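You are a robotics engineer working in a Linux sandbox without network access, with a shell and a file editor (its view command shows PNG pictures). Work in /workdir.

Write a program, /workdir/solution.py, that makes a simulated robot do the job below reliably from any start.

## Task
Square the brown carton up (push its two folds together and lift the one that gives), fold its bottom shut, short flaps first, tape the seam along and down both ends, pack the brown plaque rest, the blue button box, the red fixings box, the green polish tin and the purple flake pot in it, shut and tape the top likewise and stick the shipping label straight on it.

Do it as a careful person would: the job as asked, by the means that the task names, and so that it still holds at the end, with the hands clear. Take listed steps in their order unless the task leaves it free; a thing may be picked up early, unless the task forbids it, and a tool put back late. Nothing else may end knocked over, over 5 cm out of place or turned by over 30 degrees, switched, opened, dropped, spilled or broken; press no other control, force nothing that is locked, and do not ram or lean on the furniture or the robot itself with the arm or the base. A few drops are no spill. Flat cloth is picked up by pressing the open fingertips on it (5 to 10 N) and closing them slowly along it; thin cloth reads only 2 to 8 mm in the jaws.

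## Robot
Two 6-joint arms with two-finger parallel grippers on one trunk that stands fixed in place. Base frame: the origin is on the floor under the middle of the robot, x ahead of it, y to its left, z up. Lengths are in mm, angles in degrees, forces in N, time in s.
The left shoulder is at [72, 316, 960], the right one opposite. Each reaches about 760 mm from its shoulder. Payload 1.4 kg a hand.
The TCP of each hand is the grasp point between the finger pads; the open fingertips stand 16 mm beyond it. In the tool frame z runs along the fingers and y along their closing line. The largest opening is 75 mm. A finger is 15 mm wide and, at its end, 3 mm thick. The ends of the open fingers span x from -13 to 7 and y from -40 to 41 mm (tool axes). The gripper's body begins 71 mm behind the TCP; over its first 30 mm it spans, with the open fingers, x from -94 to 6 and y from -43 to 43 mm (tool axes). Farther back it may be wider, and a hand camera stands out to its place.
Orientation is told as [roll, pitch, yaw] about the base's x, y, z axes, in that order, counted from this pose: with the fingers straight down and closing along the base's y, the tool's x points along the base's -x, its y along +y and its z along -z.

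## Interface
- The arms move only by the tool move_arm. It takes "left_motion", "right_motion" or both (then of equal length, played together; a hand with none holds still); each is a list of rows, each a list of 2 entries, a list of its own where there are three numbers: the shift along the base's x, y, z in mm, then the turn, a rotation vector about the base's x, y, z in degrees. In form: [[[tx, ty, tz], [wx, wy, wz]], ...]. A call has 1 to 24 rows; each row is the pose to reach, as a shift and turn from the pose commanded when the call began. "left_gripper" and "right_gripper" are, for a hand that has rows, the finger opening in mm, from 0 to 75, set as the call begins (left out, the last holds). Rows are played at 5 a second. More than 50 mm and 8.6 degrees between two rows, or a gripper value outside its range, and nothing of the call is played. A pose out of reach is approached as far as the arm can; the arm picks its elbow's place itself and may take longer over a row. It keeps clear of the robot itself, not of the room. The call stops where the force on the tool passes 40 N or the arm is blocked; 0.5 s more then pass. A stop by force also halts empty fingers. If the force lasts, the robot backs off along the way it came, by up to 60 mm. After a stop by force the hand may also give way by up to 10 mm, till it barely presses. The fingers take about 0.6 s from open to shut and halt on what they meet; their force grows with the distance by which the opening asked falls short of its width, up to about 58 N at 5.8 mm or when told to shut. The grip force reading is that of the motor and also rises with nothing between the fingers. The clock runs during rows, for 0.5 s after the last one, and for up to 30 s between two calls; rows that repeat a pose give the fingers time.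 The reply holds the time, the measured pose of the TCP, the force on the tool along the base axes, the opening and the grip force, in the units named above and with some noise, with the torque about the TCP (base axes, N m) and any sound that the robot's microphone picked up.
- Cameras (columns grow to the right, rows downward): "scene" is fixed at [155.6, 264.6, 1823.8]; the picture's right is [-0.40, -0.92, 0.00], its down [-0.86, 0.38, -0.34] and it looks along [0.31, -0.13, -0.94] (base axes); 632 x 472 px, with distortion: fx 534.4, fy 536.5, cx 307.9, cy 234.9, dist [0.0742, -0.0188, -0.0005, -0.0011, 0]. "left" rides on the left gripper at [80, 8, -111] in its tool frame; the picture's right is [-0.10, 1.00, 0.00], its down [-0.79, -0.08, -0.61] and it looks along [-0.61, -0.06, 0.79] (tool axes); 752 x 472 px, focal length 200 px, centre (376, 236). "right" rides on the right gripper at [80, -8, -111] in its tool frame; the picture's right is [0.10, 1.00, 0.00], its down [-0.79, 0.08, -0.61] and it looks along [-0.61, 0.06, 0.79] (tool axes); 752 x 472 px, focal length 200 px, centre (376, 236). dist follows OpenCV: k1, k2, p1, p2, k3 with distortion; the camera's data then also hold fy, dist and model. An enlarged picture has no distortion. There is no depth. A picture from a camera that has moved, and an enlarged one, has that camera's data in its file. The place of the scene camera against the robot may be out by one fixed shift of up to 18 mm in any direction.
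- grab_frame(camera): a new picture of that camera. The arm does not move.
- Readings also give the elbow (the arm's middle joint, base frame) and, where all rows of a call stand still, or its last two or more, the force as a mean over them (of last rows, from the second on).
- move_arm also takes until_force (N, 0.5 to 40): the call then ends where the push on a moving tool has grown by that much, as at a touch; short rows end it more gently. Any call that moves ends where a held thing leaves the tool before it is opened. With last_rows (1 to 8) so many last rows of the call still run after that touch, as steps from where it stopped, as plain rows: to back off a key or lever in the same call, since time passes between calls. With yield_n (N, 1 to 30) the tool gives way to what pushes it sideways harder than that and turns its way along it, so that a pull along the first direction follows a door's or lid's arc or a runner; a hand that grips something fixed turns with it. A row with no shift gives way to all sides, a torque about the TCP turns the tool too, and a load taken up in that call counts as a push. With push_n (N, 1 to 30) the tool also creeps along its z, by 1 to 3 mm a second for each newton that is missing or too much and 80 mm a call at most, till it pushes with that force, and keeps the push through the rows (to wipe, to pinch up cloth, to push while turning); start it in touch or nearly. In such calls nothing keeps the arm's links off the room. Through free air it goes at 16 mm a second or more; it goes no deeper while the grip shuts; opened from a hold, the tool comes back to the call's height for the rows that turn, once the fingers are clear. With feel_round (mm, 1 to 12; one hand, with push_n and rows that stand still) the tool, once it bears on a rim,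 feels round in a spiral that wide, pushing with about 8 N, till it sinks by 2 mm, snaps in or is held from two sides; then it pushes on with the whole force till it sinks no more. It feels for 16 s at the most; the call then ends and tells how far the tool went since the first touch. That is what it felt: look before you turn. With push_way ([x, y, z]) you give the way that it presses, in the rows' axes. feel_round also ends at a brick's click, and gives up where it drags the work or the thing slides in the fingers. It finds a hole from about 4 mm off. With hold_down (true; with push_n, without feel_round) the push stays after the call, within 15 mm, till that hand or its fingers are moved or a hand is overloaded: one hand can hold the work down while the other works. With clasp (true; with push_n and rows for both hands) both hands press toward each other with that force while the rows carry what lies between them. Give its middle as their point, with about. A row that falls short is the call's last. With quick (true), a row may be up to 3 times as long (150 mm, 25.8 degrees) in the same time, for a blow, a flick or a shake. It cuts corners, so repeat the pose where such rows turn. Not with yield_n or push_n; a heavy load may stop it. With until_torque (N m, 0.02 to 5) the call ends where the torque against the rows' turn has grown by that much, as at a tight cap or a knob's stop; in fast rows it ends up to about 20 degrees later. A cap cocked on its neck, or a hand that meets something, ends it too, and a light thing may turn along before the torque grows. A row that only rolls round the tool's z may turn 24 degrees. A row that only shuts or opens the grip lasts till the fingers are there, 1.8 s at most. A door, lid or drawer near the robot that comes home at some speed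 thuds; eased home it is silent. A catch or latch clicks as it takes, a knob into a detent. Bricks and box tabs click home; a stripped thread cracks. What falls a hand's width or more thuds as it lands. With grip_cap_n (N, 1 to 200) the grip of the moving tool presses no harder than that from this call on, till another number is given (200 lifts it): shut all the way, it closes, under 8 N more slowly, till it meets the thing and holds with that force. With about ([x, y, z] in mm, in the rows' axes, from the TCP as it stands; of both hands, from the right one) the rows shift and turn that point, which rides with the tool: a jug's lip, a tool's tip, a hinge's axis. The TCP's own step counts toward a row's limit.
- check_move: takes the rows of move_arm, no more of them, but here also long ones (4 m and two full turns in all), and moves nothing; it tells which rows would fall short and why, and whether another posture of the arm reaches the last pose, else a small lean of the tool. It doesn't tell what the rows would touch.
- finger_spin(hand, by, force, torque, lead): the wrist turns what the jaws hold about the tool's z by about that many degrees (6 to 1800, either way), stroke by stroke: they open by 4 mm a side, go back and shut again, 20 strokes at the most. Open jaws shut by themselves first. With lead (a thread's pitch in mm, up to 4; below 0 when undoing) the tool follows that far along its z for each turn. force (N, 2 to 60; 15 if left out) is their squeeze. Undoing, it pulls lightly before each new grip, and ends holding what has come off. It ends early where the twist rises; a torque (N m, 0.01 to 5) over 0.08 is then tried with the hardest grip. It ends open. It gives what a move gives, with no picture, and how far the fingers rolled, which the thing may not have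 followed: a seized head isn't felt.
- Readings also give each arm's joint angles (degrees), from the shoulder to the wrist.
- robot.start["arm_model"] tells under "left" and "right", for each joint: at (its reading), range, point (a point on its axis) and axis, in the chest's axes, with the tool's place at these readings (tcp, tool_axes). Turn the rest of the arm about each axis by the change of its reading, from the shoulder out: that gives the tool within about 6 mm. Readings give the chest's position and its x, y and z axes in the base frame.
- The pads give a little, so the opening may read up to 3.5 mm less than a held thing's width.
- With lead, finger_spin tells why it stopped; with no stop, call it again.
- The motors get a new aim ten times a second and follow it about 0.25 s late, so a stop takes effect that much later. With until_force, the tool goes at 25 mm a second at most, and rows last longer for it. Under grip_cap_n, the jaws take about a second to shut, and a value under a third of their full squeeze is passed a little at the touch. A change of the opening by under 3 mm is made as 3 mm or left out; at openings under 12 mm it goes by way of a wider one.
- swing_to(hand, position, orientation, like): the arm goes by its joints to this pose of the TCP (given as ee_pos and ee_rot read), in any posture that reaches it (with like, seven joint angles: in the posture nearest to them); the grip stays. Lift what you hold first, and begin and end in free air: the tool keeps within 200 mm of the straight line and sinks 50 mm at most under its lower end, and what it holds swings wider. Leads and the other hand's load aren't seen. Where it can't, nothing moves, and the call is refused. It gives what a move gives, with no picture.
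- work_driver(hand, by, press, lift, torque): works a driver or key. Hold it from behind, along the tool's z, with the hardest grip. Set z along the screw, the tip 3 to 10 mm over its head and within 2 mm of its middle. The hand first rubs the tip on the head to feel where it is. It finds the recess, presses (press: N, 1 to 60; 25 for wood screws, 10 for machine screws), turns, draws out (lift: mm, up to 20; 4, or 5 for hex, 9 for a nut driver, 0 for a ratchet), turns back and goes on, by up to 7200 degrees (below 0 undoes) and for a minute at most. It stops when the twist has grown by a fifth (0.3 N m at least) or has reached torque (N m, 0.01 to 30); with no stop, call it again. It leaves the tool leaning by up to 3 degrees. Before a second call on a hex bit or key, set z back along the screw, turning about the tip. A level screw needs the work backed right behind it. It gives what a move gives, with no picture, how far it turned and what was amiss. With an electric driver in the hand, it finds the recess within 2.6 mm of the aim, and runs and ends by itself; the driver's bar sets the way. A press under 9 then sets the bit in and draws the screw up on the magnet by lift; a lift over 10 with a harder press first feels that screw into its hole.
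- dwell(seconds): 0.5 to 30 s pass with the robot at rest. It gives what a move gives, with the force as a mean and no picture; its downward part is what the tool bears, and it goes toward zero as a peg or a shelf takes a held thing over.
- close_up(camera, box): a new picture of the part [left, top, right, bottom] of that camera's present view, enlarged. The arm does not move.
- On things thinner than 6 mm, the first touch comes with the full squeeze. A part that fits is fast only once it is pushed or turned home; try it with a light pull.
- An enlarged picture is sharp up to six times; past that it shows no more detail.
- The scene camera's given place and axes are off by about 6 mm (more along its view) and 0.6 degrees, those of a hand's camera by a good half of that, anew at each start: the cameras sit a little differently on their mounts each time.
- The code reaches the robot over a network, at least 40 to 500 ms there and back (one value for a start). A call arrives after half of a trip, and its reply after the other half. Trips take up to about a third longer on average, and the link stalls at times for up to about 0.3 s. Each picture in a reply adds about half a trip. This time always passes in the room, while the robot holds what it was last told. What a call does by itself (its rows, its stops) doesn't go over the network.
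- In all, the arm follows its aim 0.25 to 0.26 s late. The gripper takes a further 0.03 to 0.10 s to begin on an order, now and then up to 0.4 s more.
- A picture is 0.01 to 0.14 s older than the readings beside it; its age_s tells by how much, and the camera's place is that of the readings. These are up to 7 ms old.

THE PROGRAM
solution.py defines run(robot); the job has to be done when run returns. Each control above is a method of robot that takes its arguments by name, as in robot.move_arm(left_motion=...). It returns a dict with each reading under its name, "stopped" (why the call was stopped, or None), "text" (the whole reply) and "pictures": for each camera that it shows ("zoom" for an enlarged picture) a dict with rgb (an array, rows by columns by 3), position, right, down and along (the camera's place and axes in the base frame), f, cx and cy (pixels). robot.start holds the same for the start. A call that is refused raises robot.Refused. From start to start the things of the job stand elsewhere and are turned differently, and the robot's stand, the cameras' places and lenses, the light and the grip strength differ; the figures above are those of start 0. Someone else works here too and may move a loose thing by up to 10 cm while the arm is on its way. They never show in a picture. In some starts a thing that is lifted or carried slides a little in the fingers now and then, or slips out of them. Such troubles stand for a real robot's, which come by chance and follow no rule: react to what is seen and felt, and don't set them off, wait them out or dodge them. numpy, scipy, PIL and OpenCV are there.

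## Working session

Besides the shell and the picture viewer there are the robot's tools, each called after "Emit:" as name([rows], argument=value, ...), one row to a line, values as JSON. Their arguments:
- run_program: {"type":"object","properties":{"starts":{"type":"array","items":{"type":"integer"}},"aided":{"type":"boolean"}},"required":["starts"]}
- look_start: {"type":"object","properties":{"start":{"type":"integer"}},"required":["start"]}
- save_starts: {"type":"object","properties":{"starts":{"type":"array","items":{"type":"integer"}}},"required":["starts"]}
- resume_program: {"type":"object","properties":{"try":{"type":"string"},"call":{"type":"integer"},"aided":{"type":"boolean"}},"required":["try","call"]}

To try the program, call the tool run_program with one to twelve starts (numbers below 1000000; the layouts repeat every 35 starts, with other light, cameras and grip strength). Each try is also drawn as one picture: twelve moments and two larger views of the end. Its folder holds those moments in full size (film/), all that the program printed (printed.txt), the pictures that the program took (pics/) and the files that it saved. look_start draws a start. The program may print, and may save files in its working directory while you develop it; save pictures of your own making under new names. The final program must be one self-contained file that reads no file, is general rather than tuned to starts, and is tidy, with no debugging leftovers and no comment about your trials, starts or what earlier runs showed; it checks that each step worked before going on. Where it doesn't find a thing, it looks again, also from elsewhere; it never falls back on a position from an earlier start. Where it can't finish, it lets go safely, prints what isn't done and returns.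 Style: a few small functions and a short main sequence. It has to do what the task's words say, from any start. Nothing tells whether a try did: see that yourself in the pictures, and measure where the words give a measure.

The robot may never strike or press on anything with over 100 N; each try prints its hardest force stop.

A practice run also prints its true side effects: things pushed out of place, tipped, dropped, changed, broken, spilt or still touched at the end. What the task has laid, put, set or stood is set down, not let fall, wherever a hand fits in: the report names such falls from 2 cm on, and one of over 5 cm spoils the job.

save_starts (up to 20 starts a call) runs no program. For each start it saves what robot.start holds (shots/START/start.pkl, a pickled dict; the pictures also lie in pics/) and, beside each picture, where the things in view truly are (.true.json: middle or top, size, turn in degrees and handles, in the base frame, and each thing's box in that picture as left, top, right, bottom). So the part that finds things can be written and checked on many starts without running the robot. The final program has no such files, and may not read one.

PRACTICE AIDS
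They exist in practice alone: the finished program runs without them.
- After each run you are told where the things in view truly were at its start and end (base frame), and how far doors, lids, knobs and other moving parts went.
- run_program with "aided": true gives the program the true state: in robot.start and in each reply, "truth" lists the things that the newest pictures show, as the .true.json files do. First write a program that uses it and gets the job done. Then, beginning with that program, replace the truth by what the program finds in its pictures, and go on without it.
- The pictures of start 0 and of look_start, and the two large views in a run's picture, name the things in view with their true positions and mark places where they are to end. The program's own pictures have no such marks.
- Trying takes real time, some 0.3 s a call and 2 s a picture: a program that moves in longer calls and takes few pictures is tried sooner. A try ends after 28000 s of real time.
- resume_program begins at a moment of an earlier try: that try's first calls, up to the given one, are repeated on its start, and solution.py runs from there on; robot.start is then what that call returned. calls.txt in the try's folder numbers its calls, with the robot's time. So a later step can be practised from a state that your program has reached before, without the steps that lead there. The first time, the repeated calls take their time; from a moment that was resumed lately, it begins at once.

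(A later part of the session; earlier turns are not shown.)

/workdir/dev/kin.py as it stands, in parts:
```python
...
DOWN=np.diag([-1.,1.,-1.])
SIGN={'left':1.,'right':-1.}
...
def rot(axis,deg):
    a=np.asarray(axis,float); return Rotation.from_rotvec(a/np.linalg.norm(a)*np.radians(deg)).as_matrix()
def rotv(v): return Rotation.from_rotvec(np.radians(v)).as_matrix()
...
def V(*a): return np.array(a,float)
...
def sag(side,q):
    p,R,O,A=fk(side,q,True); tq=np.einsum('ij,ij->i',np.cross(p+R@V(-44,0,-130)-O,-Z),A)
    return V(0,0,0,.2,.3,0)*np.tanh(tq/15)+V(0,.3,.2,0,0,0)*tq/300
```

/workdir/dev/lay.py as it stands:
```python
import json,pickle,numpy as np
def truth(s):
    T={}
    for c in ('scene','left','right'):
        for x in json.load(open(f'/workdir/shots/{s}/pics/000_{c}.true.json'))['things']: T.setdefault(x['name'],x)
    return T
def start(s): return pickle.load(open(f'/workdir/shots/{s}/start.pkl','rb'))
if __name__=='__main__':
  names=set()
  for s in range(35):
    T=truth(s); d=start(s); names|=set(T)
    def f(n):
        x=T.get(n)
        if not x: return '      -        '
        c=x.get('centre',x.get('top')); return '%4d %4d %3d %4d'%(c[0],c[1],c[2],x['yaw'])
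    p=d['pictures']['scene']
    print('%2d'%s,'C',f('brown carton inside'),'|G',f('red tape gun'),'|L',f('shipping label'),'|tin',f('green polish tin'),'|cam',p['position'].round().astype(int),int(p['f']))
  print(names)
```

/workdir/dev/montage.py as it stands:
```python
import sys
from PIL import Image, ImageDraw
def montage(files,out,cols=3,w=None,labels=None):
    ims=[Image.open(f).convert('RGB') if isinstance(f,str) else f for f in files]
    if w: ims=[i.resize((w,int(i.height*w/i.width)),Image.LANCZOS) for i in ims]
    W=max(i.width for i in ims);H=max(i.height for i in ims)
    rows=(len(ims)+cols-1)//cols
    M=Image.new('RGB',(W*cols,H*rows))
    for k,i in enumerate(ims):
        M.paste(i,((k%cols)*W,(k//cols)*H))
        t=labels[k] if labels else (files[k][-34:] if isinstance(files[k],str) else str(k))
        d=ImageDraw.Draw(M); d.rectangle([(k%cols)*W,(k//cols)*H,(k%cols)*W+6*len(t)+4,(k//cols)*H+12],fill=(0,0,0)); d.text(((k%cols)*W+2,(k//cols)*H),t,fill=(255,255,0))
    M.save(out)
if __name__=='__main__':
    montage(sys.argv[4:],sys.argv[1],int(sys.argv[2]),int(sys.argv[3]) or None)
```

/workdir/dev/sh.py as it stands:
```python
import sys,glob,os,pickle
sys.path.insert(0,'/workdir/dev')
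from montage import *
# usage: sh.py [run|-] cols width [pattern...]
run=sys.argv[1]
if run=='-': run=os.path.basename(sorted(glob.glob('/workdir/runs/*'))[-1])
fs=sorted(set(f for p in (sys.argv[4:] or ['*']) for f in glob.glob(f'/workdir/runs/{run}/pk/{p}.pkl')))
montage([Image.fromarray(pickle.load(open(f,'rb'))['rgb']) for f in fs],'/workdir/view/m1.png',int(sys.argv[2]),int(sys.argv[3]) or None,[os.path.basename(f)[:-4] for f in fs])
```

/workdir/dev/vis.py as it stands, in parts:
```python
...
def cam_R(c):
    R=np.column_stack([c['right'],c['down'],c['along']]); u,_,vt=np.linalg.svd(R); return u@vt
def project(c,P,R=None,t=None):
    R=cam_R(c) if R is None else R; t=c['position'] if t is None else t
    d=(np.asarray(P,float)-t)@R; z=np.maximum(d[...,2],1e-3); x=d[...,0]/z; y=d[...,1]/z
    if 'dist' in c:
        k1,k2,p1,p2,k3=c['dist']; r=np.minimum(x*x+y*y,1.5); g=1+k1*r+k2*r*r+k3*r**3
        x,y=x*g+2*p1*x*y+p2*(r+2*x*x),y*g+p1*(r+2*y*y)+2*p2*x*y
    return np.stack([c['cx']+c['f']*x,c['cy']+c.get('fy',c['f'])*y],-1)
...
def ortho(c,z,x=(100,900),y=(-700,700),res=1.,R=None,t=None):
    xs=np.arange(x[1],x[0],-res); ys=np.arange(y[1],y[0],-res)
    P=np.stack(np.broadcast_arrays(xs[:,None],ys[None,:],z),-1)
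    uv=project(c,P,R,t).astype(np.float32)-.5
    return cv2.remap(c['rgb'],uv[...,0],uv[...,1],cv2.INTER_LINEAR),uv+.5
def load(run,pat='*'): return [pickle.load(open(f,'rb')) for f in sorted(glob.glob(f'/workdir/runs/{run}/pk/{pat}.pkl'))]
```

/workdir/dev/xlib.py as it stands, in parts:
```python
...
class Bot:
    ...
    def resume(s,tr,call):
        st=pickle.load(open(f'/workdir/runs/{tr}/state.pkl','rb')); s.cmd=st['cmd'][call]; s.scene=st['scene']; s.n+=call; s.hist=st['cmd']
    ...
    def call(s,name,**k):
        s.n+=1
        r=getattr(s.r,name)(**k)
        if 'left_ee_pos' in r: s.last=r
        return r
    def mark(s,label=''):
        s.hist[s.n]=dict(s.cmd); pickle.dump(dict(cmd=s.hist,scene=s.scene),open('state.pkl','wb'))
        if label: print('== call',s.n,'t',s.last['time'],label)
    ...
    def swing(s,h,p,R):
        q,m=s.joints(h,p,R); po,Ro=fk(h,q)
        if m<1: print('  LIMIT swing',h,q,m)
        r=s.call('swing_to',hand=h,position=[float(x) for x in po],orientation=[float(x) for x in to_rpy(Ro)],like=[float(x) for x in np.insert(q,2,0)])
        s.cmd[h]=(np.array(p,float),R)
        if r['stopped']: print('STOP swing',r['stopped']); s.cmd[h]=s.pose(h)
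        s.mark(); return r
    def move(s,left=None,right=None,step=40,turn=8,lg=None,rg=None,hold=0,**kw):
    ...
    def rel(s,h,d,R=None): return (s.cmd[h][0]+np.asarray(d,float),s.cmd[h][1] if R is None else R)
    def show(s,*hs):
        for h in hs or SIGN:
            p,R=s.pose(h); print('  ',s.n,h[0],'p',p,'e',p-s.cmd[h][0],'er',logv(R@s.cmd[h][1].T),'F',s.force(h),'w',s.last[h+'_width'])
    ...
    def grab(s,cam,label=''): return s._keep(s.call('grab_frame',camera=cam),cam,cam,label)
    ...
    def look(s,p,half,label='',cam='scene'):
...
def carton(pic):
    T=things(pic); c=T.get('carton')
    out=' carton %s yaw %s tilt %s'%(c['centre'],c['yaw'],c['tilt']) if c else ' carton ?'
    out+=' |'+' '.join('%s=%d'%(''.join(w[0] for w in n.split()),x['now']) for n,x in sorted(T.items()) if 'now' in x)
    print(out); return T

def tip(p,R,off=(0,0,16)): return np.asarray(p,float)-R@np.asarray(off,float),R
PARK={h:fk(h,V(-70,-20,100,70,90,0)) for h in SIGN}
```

Emit:
resume_program(try="007_start29", call=15, aided=true)

```text
start 29: the program ran to its end; ended at 44 s after 21 calls; force stops 0; side effects: none; picture: runs/009_start29/film.png
truly, at the start (base frame, mm): brown carton middle [428.0, 80.0, 742.0], turned -85.0 degrees; brown plaque rest middle [417.0, 469.0, 767.0], turned 58.0 degrees; brown carton inside top [383.0, 76.0, 828.0], turned -85.0 degrees; blue button box middle [598.0, 305.0, 769.0], turned 58.0 degrees; red fixings box middle [570.0, 422.0, 770.0], turned 58.0 degrees; green polish tin middle [460.0, 396.0, 766.0], turned 58.0 degrees; purple flake pot middle [512.0, 334.0, 774.0], turned 58.0 degrees; shipping label middle [463.0, -480.0, 830.0], turned -92.0 degrees; label feeder middle [489.0, -481.0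, 792.0], turned -92.0 degrees; packing board middle [510.0, -410.0, 747.0], turned -92.0 degrees; red tape gun middle [511.0, -325.0, 784.0], turned -2.0 degrees; brown carton right bottom flap middle [357.0, -133.0, 745.0], turned to -0.0 degrees (shut 90.0, open 0.0); brown carton back bottom flap middle [350.0, -98.0, 752.0], turned to 0.0 degrees (shut 90.0, open 0.0); brown carton right wall middle [447.0, -125.0, 745.0], turned to 2.0 degrees (shut 90.0, open 0.0); brown carton back wall middle [444.0, -89.0, 752.0], turned to 178.0 degrees (shut 90.0, open 0.0); order board middle [522.0, 392.0, 747.0], turned 58.0 degrees
truly, at the end (base frame, mm): brown carton middle [437.0, -13.0, 742.0], turned -85.0 degrees; brown plaque rest middle [417.0, 469.0, 767.0], turned 58.0 degrees; blue button box middle [598.0, 305.0, 769.0], turned 58.0 degrees; red fixings box middle [570.0, 422.0, 770.0], turned 58.0 degrees; green polish tin middle [460.0, 396.0, 766.0], turned 58.0 degrees; purple flake pot middle [512.0, 334.0, 774.0], turned 58.0 degrees; shipping label middle [463.0, -480.0, 830.0], turned -92.0 degrees; brown carton left wall middle [430.0, 81.0, 825.0], turned to 71.1 degrees (shut 90.0, open 0.0); brown carton right wall middle [449.0, -162.0, 824.0], turned to 71.1 degrees (shut 90.0, open 0.0); brown carton left bottom flap middle [340.0, 74.0, 825.0], turned to -0.0 degrees (shut 90.0, open 0.0); brown carton left top flap middle [519.0, 87.0, 824.0], turned to 1.1 degrees (shut 90.0, open 0.0); brown carton right bottom flap middle [360.0, -169.0, 823.0], turned to -0.0 degrees (shut 90.0, open 0.0); brown carton right top flap middle [539.0, -155.0, 823.0], turned to -0.0 degrees (shut 90.0, open 0.0); red tape gun middle [511.0, -325.0,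 784.0], turned -2.0 degrees; brown carton front bottom flap middle [344.0, -21.0, 742.0], turned to 0.3 degrees (shut 90.0, open 0.0); brown carton front top flap middle [531.0, -6.0, 742.0], turned to 0.4 degrees (shut 90.0, open 0.0)
truly, parts that move: brown carton right bottom flap turns from 90 (shut) to 0 (open) degrees: -0 at the start, -0 to -0 on the way, -0 at the end; brown carton back bottom flap turns from 90 (shut) to 0 (open) degrees: 0 at the start, 0 to 0 on the way, 0 at the end; brown carton right wall turns from 90 (shut) to 0 (open) degrees: 2 at the start, 2 to 132.7 on the way, 71.1 at the end; brown carton back wall turns from 90 (shut) to 0 (open) degrees: 178 at the start, 47.3 to 178 on the way, 108.9 at the end; brown carton left wall turns from 90 (shut) to 0 (open) degrees: 84.7 at the start, 71.1 to 132.7 on the way, 71.1 at the end; brown carton left top flap turns from 90 (shut) to 0 (open) degrees: 0 at the start, 0 to 2.8 on the way, 1.1 at the end; brown carton left bottom flap turns from 90 (shut) to 0 (open) degrees: 0 at the start, 0 to 0 on the way, -0 at the end; brown carton right top flap turns from 90 (shut) to 0 (open) degrees: -0 at the start, -0 to -0 on the way, -0 at the end
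```

```bash
cd /workdir; ./L;  python3 dev/sh.py - 5 300
```

```text
/workdir/runs/009_start29
   16 l p [416.6 217.  758.3] e [ 0.2  4.3 -5.8] er [2.2 0.1 0.3] F [-0.1  0.8 -3.6] w 0.0
   16 r p [439.7 -56.6 908.3] e [ 0.3 -6.4 -0.7] er [-1.2 -0.5  0.5] F [-5.3 -3.8 -0.7] w 0.0
 carton [429.0, 87.0, 745.0] yaw -85.0 tilt 1 |bbf=0 btf=0 bw=95 fbf=0 lbf=0 ltf=0 lw=84 rbf=0 rtf=0 rw=84
   19 l p [423.4 129.1 752.5] e [-0.8  6.4 -7.5] er [3.6 0.9 1.1] F [ 0.5  1.4 -0.1] w 0.0
   19 r p [ 449.7 -145.2  905.7] e [ 2.5 -5.3 -3.2] er [-1.5  0.1 -0.4] F [ 5.6 -0.5  0.6] w 0.0
 carton [437.0, -4.0, 746.0] yaw -85.0 tilt 1 |bbf=0 btf=0 bw=93 lbf=0 ltf=0 lw=86 rbf=0 rtf=0 rw=86
== call 20 t 21.8 shifted
   21 l p [424.4 127.5 754.6] e [ 0.2  4.8 -5.4] er [2.4 0.1 0.6] F [-0.8  1.3  0.4] w 0.0
   21 r p [ 442.2 -101.3  904.3] e [-1.1 -5.6  0.4] er [-1.2  0.2  0.7] F [-4.2 -4.  -0.8] w 0.0
 carton [436.0, -5.0, 747.0] yaw -86.0 tilt 1 |bw=76 fbf=0 ftf=0 lbf=0 ltf=0 lw=103 rbf=0 rtf=0 rw=103
   23 l p [424.3 127.3 754.9] e [ 0.1  4.6 -5.1] er [2.3 0.1 0.6] F [ 0.7  0.7 -0.1] w 0.0
   23 r p [438.4 -64.2 889.7] e [-1.8 -4.8  0.9] er [-0.8  0.3  0.6] F [-3.3 -2.3  0.5] w 0.0
 carton [437.0, -5.0, 746.0] yaw -85.0 tilt 2 |bw=60 fbf=0 ftf=0 lbf=0 ltf=0 lw=119 rbf=0 rtf=0 rw=119
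   25 l p [424.5 127.1 756.4] e [ 0.2  4.4 -3.6] er [1.8 0.  0.6] F [0.6 2.4 0.5] w 0.0
   25 r p [433.3 -44.3 874.7] e [-5.  -6.4  1. ] er [-1.3  1.1  0.7] F [-5.7 -4.   1.3] w 0.0
 carton [435.0, -10.0, 750.0] yaw -86.0 tilt 4 |btf=0 bw=47 fbf=0 lbf=0 ltf=2 lw=132 rbf=0 rtf=0 rw=132
   27 l p [424.1 125.9 758.7] e [-0.2  3.2 -1.3] er [0.9 0.1 0.4] F [-0.3  0.3  1.8] w 0.0
   27 r p [ 446.  -109.3  902.7] e [ 1.5 -0.7 -4. ] er [-0.8  0.1 -0.8] F [3.1 0.9 0.5] w 0.0
 carton [437.0, -13.0, 742.0] yaw -85.0 tilt 0 |bbf=0 btf=0 bw=77 fbf=0 lbf=0 ltf=1 lw=102 rbf=0 rtf=0 rw=102
   29 l p [423.7 125.1 758.9] e [-0.6  2.4 -1.1] er [0.8 0.1 0.3] F [-0.3  0.3  1.7] w 0.0
   29 r p [ 450.7 -162.7  904.4] e [ 1.6 -1.9 -2.3] er [-0.7  0.2 -0.6] F [4.2 0.3 0.1] w 0.0
 carton [437.0, -13.0, 742.0] yaw -85.0 tilt 0 |bbf=0 btf=0 bw=97 fbf=0 lbf=0 ltf=1 lw=82 rbf=0 rtf=0 rw=82
   31 l p [423.7 125.1 758.9] e [-0.6  2.4 -1.1] er [0.8 0.1 0.3] F [-0.7  1.   1.6] w 0.0
   31 r p [ 452.7 -211.3  890.3] e [-0.7 -1.4  1.5] er [-0.7  0.2 -0.7] F [-0.3 -0.1  1.3] w 0.0
 carton [437.0, -13.0, 742.0] yaw -85.0 tilt 0 |bbf=0 bw=108 fbf=0 ftf=0 lbf=0 ltf=1 lw=71 rbf=0 rtf=0 rw=71
   33 l p [423.7 125.1 758.9] e [-0.6  2.4 -1.1] er [0.8 0.1 0.3] F [-0.8 -0.5  1.3] w 0.0
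   33 r p [ 455.7 -250.7  858.4] e [-1.2 -0.8  3.3] er [-0.7  0.1 -0.6] F [0.  0.6 0.5] w 0.0
 carton [437.0, -13.0, 742.0] yaw -85.0 tilt 0 |bw=108 fbf=0 ftf=0 lbf=0 ltf=1 lw=71 rbf=0 rtf=0 rw=71
 carton [437.0, -13.0, 742.0] yaw -85.0 tilt 0 |bw=108 fbf=0 ftf=0 lbf=0 ltf=1 lw=71 rbf=0 rtf=0 rw=71
08:37:47
```

```bash
cd /workdir; cat > solution.py <<'E'
import sys; sys.path.insert(0,'/workdir/dev')
from xlib import *
def run(robot):
    b=Bot(robot,29); b.resume('009_start29',23)
    c=V(428,80,740); Rc=rot(Z,5); ex,ey=Rc[:,0],Rc[:,1]; c=c-90*ey
    see=lambda l='': carton(b.look(c+ey*30+Z*70,180,l))
    A=c+120*ey; D=c-120*ey+3*Z; C=D-170*ey
    RL=Rc@rot(X,-40)@DOWN; RR=Rc@rot(X,20)@DOWN
    arc=lambda a,r: tip(D+r*(-ey*np.cos(np.radians(a))+Z*np.sin(np.radians(a))),RR)
    b.move(left=[b.rel('left',60*ey+15*Z),b.rel('left',150*ey+60*Z,RL),b.rel('left',230*ey+150*Z,RL)],step=20); see()
    for a0,a1 in ((120,140),(140,152),(152,100),(100,70)):
        b.move(right=[arc(a,151) for a in np.linspace(a0,a1,7)[1:]]); b.show('right'); T=see()
    b.mark('oversq')
    # fold the back bottom flap down with the right hand
    h=np.array(T['back bottom flap']['pivot']); print(T['back bottom flap'])
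    R=Rc@DOWN
    b.move(right=[b.rel('right',80*Z),tip(h-60*ex+30*Z,R)])
    for a in (30,60):
        b.move(right=[tip(h-50*ex*np.cos(np.radians(t))-50*Z*np.sin(np.radians(t))+3*Z-ex*t*.15,rot(ey,-t*.8)@R) for t in np.linspace(0,a,6)]); b.show('right'); see()
        b.move(right=tip(h-60*ex+30*Z,R),step=15); see()
E
```

```text
(no output)
```

Emit:
resume_program(try="009_start29", call=23, aided=true)

```text
start 29: the program crashed; ended at 40 s after 10 calls; force stops 0; side effects: none; picture: runs/010_start29/film.png
truly, at the start (base frame, mm): brown carton middle [428.0, 80.0, 742.0], turned -85.0 degrees; brown plaque rest middle [417.0, 469.0, 767.0], turned 58.0 degrees; brown carton inside top [383.0, 76.0, 828.0], turned -85.0 degrees; blue button box middle [598.0, 305.0, 769.0], turned 58.0 degrees; red fixings box middle [570.0, 422.0, 770.0], turned 58.0 degrees; green polish tin middle [460.0, 396.0, 766.0], turned 58.0 degrees; purple flake pot middle [512.0, 334.0, 774.0], turned 58.0 degrees; shipping label middle [463.0, -480.0, 830.0], turned -92.0 degrees; label feeder middle [489.0, -481.0, 792.0], turned -92.0 degrees; packing board middle [510.0, -410.0, 747.0], turned -92.0 degrees; red tape gun middle [511.0, -325.0, 784.0], turned -2.0 degrees; brown carton right bottom flap middle [357.0, -133.0, 745.0], turned to -0.0 degrees (shut 90.0, open 0.0); brown carton back bottom flap middle [350.0, -98.0, 752.0], turned to 0.0 degrees (shut 90.0, open 0.0); brown carton right wall middle [447.0, -125.0, 745.0], turned to 2.0 degrees (shut 90.0, open 0.0); brown carton back wall middle [444.0, -89.0, 752.0], turned to 178.0 degrees (shut 90.0, open 0.0); order board middle [522.0, 392.0, 747.0], turned 58.0 degrees
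truly, at the end (base frame, mm): brown carton middle [424.0, 127.0, 742.0], turned -85.0 degrees; brown plaque rest middle [417.0, 469.0, 767.0], turned 58.0 degrees; brown carton inside top [380.0, 123.0, 828.0], turned -85.0 degrees; blue button box middle [598.0, 305.0, 769.0], turned 58.0 degrees; red fixings box middle [570.0, 422.0, 770.0], turned 58.0 degrees; green polish tin middle [460.0, 396.0, 766.0], turned 58.0 degrees; purple flake pot middle [512.0, 334.0, 774.0], turned 58.0 degrees; shipping label middle [463.0, -480.0, 830.0], turned -92.0 degrees; brown carton right wall middle [440.0, -48.0, 808.0], turned to 50.8 degrees (shut 90.0, open 0.0); brown carton left wall middle [418.0, 194.0, 811.0], turned to 50.8 degrees (shut 90.0, open 0.0); brown carton right bottom flap middle [350.0, -56.0, 808.0], turned to -0.0 degrees (shut 90.0, open 0.0); brown carton right top flap middle [529.0, -39.0, 808.0], turned to 0.6 degrees (shut 90.0, open 0.0); red tape gun middle [511.0, -325.0, 784.0], turned -2.0 degrees; order board middle [522.0, 392.0, 747.0], turned 58.0 degrees; brown carton left top flap middle [507.0, 202.0, 811.0], turned to 0.5 degrees (shut 90.0, open 0.0); brown carton left bottom flap middle [328.0, 186.0, 811.0], turned to 0.0 degrees (shut 90.0, open 0.0)
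truly, parts that move: brown carton right bottom flap turns from 90 (shut) to 0 (open) degrees: -0 at the start, -0 to -0 on the way, -0 at the end; brown carton back bottom flap turns from 90 (shut) to 0 (open) degrees: 0 at the start, 0 to 0.1 on the way, 0.1 at the end; brown carton right wall turns from 90 (shut) to 0 (open) degrees: 2 at the start, 2 to 119.8 on the way, 50.8 at the end; brown carton back wall turns from 90 (shut) to 0 (open) degrees: 178 at the start, 60.2 to 178 on the way, 129.2 at the end; brown carton left wall turns from 90 (shut) to 0 (open) degrees: 84.7 at the start, 50.8 to 119.8 on the way, 50.8 at the end; brown carton left top flap turns from 90 (shut) to 0 (open) degrees: 0 at the start, 0 to 0.5 on the way, 0.5 at the end; brown carton left bottom flap turns from 90 (shut) to 0 (open) degrees: 0 at the start, 0 to 0 on the way, 0 at the end; brown carton right top flap turns from 90 (shut) to 0 (open) degrees: -0 at the start, -0 to 0.6 on the way, 0.6 at the end
Traceback (most recent call last):
  File "solution.py", line 15, in run
    h=np.array(T['back bottom flap']['pivot']); print(T['back bottom flap'])
               ~^^^^^^^^^^^^^^^^^^^^
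KeyError: 'back bottom flap'
```

```bash
cd /workdir; ./L;  python3 dev/sh.py - 5 300
```

```text
/workdir/runs/010_start29
 carton [430.0, 83.0, 742.0] yaw -85.0 tilt 0 |bbf=0 btf=0 bw=96 lbf=0 ltf=0 lw=83 rbf=0 rtf=0 rw=83
   26 r p [433.3 -22.3 856.8] e [-3.4 -2.9  1.7] er [-0.2  0.6  0.6] F [-5.3 -2.8  0.1] w 0.0
 carton [424.0, 127.0, 742.0] yaw -85.0 tilt 0 |bbf=0 btf=0 bw=97 lbf=0 ltf=0 lw=82 rbf=0 rtf=0 rw=82
   28 r p [432.5  -5.2 842. ] e [-2.7 -3.4 13.1] er [0.6 1.  0.4] F [-2.8 -6.2 15.4] w 0.0
 carton [424.0, 127.0, 742.0] yaw -85.0 tilt 0 |bbf=0 btf=0 bw=91 lbf=0 ltf=0 lw=88 rbf=0 rtf=0 rw=88
   30 r p [ 447.6 -108.1  902.7] e [ 3.1  0.4 -4.1] er [-0.5 -0.1 -0.9] F [ 4.4  1.3 -0.2] w 0.0
 carton [424.0, 127.0, 742.0] yaw -85.0 tilt 0 |bbf=0 btf=0 bw=128 ltf=0 lw=51 rbf=0 rtf=0 rw=51
   32 r p [ 451.7 -187.3  898.7] e [ 0.4 -1.2 -1.2] er [-0.8  0.2 -0.7] F [4.4 0.3 0.2] w 0.0
 carton [424.0, 127.0, 742.0] yaw -85.0 tilt 0 |bw=129 lbf=0 ltf=0 lw=50 rbf=0 rtf=0 rw=50
== call 33 t 39.7 oversq
08:38:42
```

```bash
cd /workdir
python3 - <<'E'
import sys; sys.path.insert(0,'dev')
from vis import *; from montage import *; from lay import *
ims=[]
for s in range(35):
    o=ortho(start(s)['pictures']['scene'],742,(100,850),(-600,650),4)[0]
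    for x in (200,400,600): o[int((850-x)/4),::3]=(255,0,255)
    for y in (-200,0,200): o[::3,int((650-y)/4)]=(255,0,255)
    ims.append(Image.fromarray(o))
montage(ims,'view/m1.png',6)
E
```

```text
(no output)
```

View /workdir/view/m1.png

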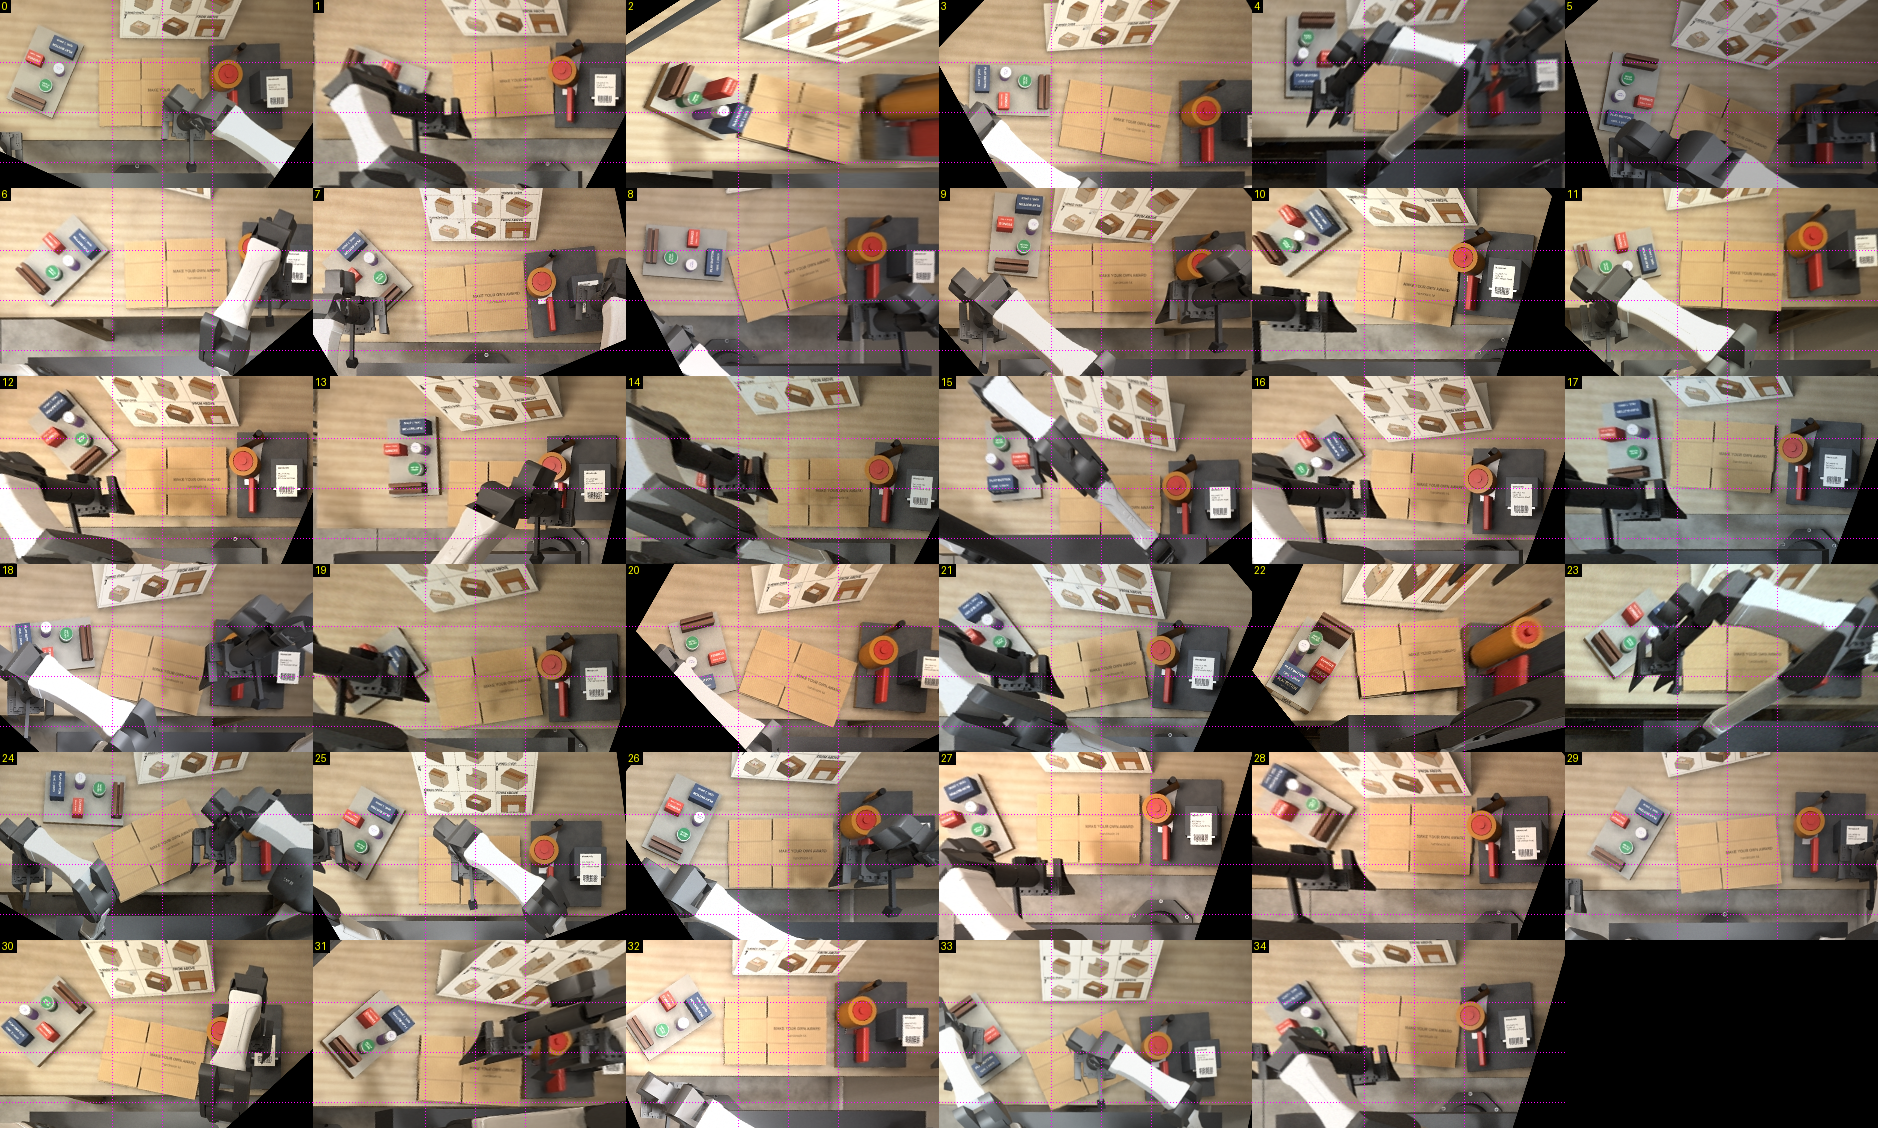

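```bash
cd /workdir; cat > solution.py <<'E'
import sys; sys.path.insert(0,'/workdir/dev')
from xlib import *
def run(robot):
    b=Bot(robot,7); b.grab('scene')
    g=V(440,-259,784); Rg=rot(Z,6); G=lambda *p: g+Rg@V(*p)
    def cam_at(h,c,R): b.swing(h,c-R@V(80,8*SIGN[h],-111),R); b.call('dwell',seconds=.5)
    R=rot(Y,5)@DOWN
    cam_at('right',G(125,-40,200),rot(Z,-80)@DOWN); b.look(G(125,-30,29),45,'top','right')
    cam_at('right',G(20,-5,230),rot(Z,-80)@DOWN); b.look(G(20,-5,29),90,'roll','right')
    cam_at('right',G(-90,-20,220),rot(Z,-80)@DOWN); b.look(G(-90,-20,14),70,'handle','right')
    cam_at('left',G(90,130,60),rot(Z,-90)@rot(Y,-20)@DOWN@rot(Z,90)) if 0 else None
    cam_at('left',G(30,170,75),rot(Z,-75)@rot(Y,-30)@DOWN); b.look(G(120,-30,0),45,'blade','left'); b.look(G(-80,-20,0),80,'side','left')
    b.swing('right',*PARK['right'])
    cam_at('right',V(215,-400,885),rot(Y,-55)@DOWN); b.look(V(380,-420,820),60,'label','right')
E
```

```text
(no output)
```

Emit:
run_program(starts=[7], aided=true)

```text
start 7: the program ran to its end; ended at 14 s after 18 calls; force stops 0; side effects: none; picture: runs/011_start7/film.png
truly, at the start (base frame, mm): brown plaque rest middle [417.0, 362.0, 767.0], turned 134.0 degrees; brown carton inside top [372.0, 93.0, 828.0], turned -86.0 degrees; blue button box middle [620.0, 497.0, 769.0], turned 134.0 degrees; red fixings box middle [500.0, 499.0, 770.0], turned 134.0 degrees; green polish tin middle [498.0, 385.0, 766.0], turned 134.0 degrees; purple flake pot middle [571.0, 421.0, 774.0], turned 134.0 degrees; shipping label middle [414.0, -420.0, 830.0], turned -84.0 degrees; label feeder middle [440.0, -417.0, 792.0], turned -84.0 degrees; packing board middle [451.0, -343.0, 747.0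], turned -84.0 degrees; red tape gun middle [440.0, -259.0, 784.0], turned 6.0 degrees; brown carton left bottom flap middle [324.0, 125.0, 749.0], turned to 0.0 degrees (shut 90.0, open 0.0); brown carton right bottom flap middle [343.0, -114.0, 745.0], turned to -0.0 degrees (shut 90.0, open 0.0); brown carton front bottom flap middle [323.0, 90.0, 742.0], turned to 0.0 degrees (shut 90.0, open 0.0); brown carton left wall middle [414.0, 132.0, 749.0], turned to 2.0 degrees (shut 90.0, open 0.0); brown carton back bottom flap middle [336.0, -80.0, 752.0], turned to 0.0 degrees (shut 90.0, open 0.0); brown carton right wall middle [432.0, -108.0, 745.0], turned to 2.0 degrees (shut 90.0, open 0.0)
truly, at the end (base frame, mm): brown plaque rest middle [417.0, 362.0, 767.0], turned 134.0 degrees; brown carton inside top [372.0, 93.0, 828.0], turned -86.0 degrees; blue button box middle [620.0, 497.0, 769.0], turned 134.0 degrees; red fixings box middle [500.0, 499.0, 770.0], turned 134.0 degrees; green polish tin middle [498.0, 385.0, 766.0], turned 134.0 degrees; purple flake pot middle [571.0, 421.0, 774.0], turned 134.0 degrees; shipping label middle [414.0, -420.0, 830.0], turned -84.0 degrees; red tape gun middle [440.0, -259.0, 784.0], turned 6.0 degrees; brown carton right wall middle [432.0, -108.0, 745.0], turned to 2.0 degrees (shut 90.0, open 0.0); brown carton back wall middle [430.0, -72.0, 752.0], turned to 178.0 degrees (shut 90.0, open 0.0); brown carton right bottom flap middle [343.0, -114.0, 745.0], turned to -0.0 degrees (shut 90.0, open 0.0); label feeder middle [440.0, -417.0, 792.0], turned -84.0 degrees; brown carton back top flap middle [523.0, -65.0, 752.0], turned to 0.0 degrees (shut 90.0, open 0.0); brown carton back bottom flap middle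 [336.0, -80.0, 752.0], turned to 0.0 degrees (shut 90.0, open 0.0); packing board middle [451.0, -343.0, 747.0], turned -84.0 degrees; brown carton front top flap middle [510.0, 104.0, 742.0], turned to 0.0 degrees (shut 90.0, open 0.0)
truly, parts that move: brown carton left bottom flap turns from 90 (shut) to 0 (open) degrees: 0 at the start, 0 to 0 on the way, 0 at the end; brown carton right bottom flap turns from 90 (shut) to 0 (open) degrees: -0 at the start, -0 to -0 on the way, -0 at the end; brown carton front bottom flap turns from 90 (shut) to 0 (open) degrees: 0 at the start, 0 to 0 on the way, 0 at the end; brown carton left wall turns from 90 (shut) to 0 (open) degrees: 2 at the start, 2 to 2 on the way, 2 at the end; brown carton back bottom flap turns from 90 (shut) to 0 (open) degrees: 0 at the start, 0 to 0 on the way, 0 at the end; brown carton right wall turns from 90 (shut) to 0 (open) degrees: 2 at the start, 2 to 2 on the way, 2 at the end; brown carton back top flap turns from 90 (shut) to 0 (open) degrees: 0 at the start, 0 to 0 on the way, 0 at the end; brown carton back wall turns from 90 (shut) to 0 (open) degrees: 178 at the start, 178 to 178 on the way, 178 at the end
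```

```bash
cd /workdir; ./L; python3 - <<'E'
import sys; sys.path.insert(0,'dev')
from vis import *; from montage import *
import os
run=os.path.basename(sorted(glob.glob('/workdir/runs/*'))[-1])
g=V(440,-259,784); Rg=rot(Z,6)
def gv(p,z,x0,y1,res,step):
    u,v=np.meshgrid(np.arange(640),np.arange(440)); P=g+np.stack([x0+u*res,y1-v*res,0*u+z],-1)@Rg.T
    uv=project(p,P).astype(np.float32)-.5; o=cv2.remap(p['rgb'],uv[...,0],uv[...,1],1); o=(255*(o/255)**.7).astype(np.uint8)
    for x in range(-200,200,step):
        k=int(round((x-x0)/res))
        if 0<=k<640: o[::6,k]=(0,255,255); cv2.putText(o,str(x),(k,435),0,.4,(0,255,255))
        k=int(round((y1-x)/res))
        if 0<=k<440: o[k,::6]=(0,255,255); cv2.putText(o,str(x),(0,k),0,.4,(0,255,255))
    return Image.fromarray(o)
L=lambda n: load(run,'*'+n)[0]
montage([gv(L('top'),25,70,0,.15,10),gv(L('roll'),25,-70,75,.32,20),gv(L('handle'),15,-170,30,.25,10)]+[Image.fromarray(L(n)['rgb']) for n in('blade','side','label')],'view/m1.png',3,640)
E
```

```text
/workdir/runs/011_start7
  LIMIT swing right [-11.3  74.3  13.6  95.5  89.1  67.3] -7.481088027920606
  LIMIT swing left [ 48.7  82.4  13.4  58.   77.4 -25.7] -1.6472619782404934
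08:40:40
```

View /workdir/view/m1.png

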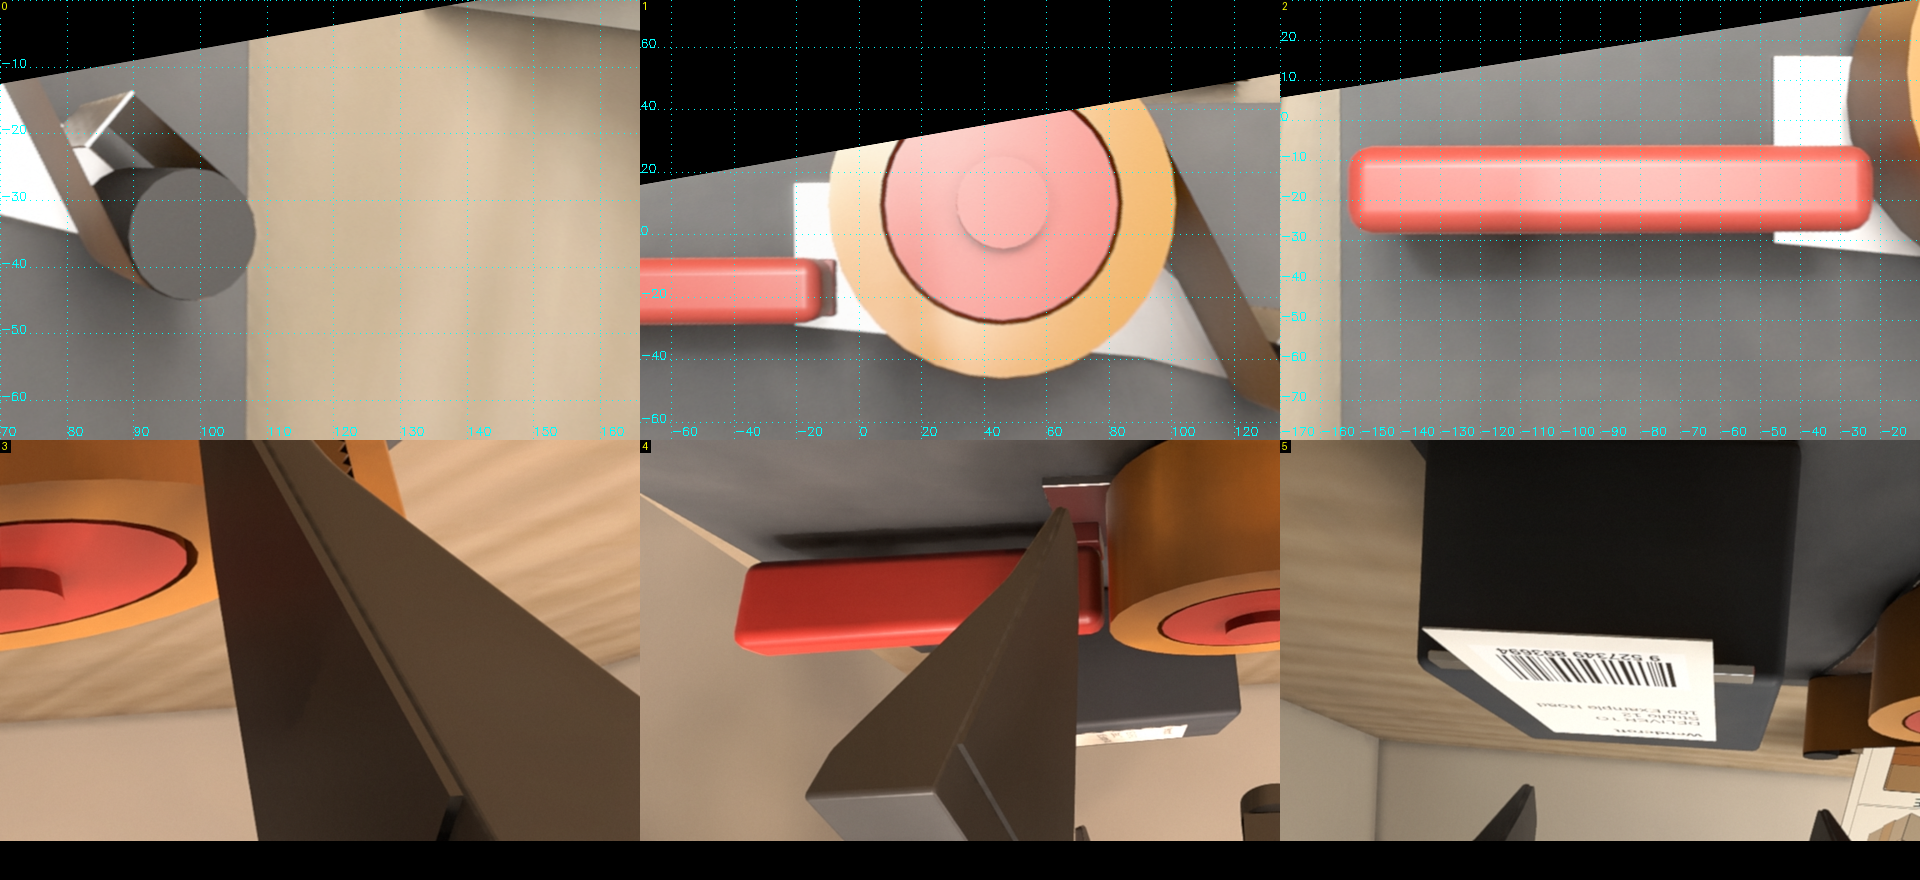

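```bash
cd /workdir; python3 - <<'E'
import sys; sys.path.insert(0,'dev')
from vis import *; from montage import *
import os,json
g=V(440,-259,784); Rg=rot(Z,6)
for n in ('top','roll','handle'):
    p=load('011_start7','*'+n)[0]; print((p['position']-g)@Rg,p['f'],p['cx'],p['cy'],p['read']['right_joint angles'],p['rgb'].shape, json.load(open(glob.glob('runs/011_start7/pics/%03d_*.json'%p['n'])[0])))
def gv(p,z,x0,y1,res,step,W,H):
    u,v=np.meshgrid(np.arange(W),np.arange(H)); P=g+np.stack([x0+u*res,y1-v*res,0*u+z],-1)@Rg.T
    uv=project(p,P).astype(np.float32)-.5; o=cv2.remap(p['rgb'],uv[...,0],uv[...,1],1); o=(255*(o/255)**.7).astype(np.uint8)
    for x in range(-200,200,step):
        k=int(round((x-x0)/res))
        if 0<=k<W: o[::6,k]=(0,255,255); cv2.putText(o,str(x),(k,H-5),0,.4,(0,255,255))
        k=int(round((y1-x)/res))
        if 0<=k<H: o[k,::6]=(0,255,255); cv2.putText(o,str(x),(0,k),0,.4,(0,255,255))
    return Image.fromarray(o)
cal=pickle.load(open('dev/cal_7.pkl','rb')); x=cal['x']; WR=rot(Z,cal['yaw'])
def sc(n):
    p=json.load(open(f'runs/003_start7/pics/{n}_zoom.json')); p['rgb']=np.array(Image.open(f'runs/003_start7/pics/{n}_zoom.png').convert('RGB'))
    R=WR@rotv(x[27:30])@cam_R(p); p.update(position=WR@(p['position']+x[24:27])+cal['t'],right=R[:,0],down=R[:,1],along=R[:,2]); return p
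montage([gv(sc('011'),26,-170,100,.45,20,760,440),gv(sc('012'),26,70,0,.15,10,640,440)],'view/m1.png',2)
E
```

```text
[ 78.5 -31.6 187. ] 682.6 126.5 690.6 [-11.4, 67.8, 0.0, 27.1, 89.1, 89.4, 66.8] (472, 752, 3) {'position': [521.2, -280.3, 974.4], 'right': [0.9529, 0.2989, -0.052], 'down': [0.2726, -0.7681, 0.5795], 'along': [0.1333, -0.5663, -0.8134], 'f': 682.6, 'cx': 126.5, 'cy': 690.6, 'age_s': 0.052}Traceback (most recent call last):
  File "<stdin>", line 6, in <module>
IndexError: list index out of range
```

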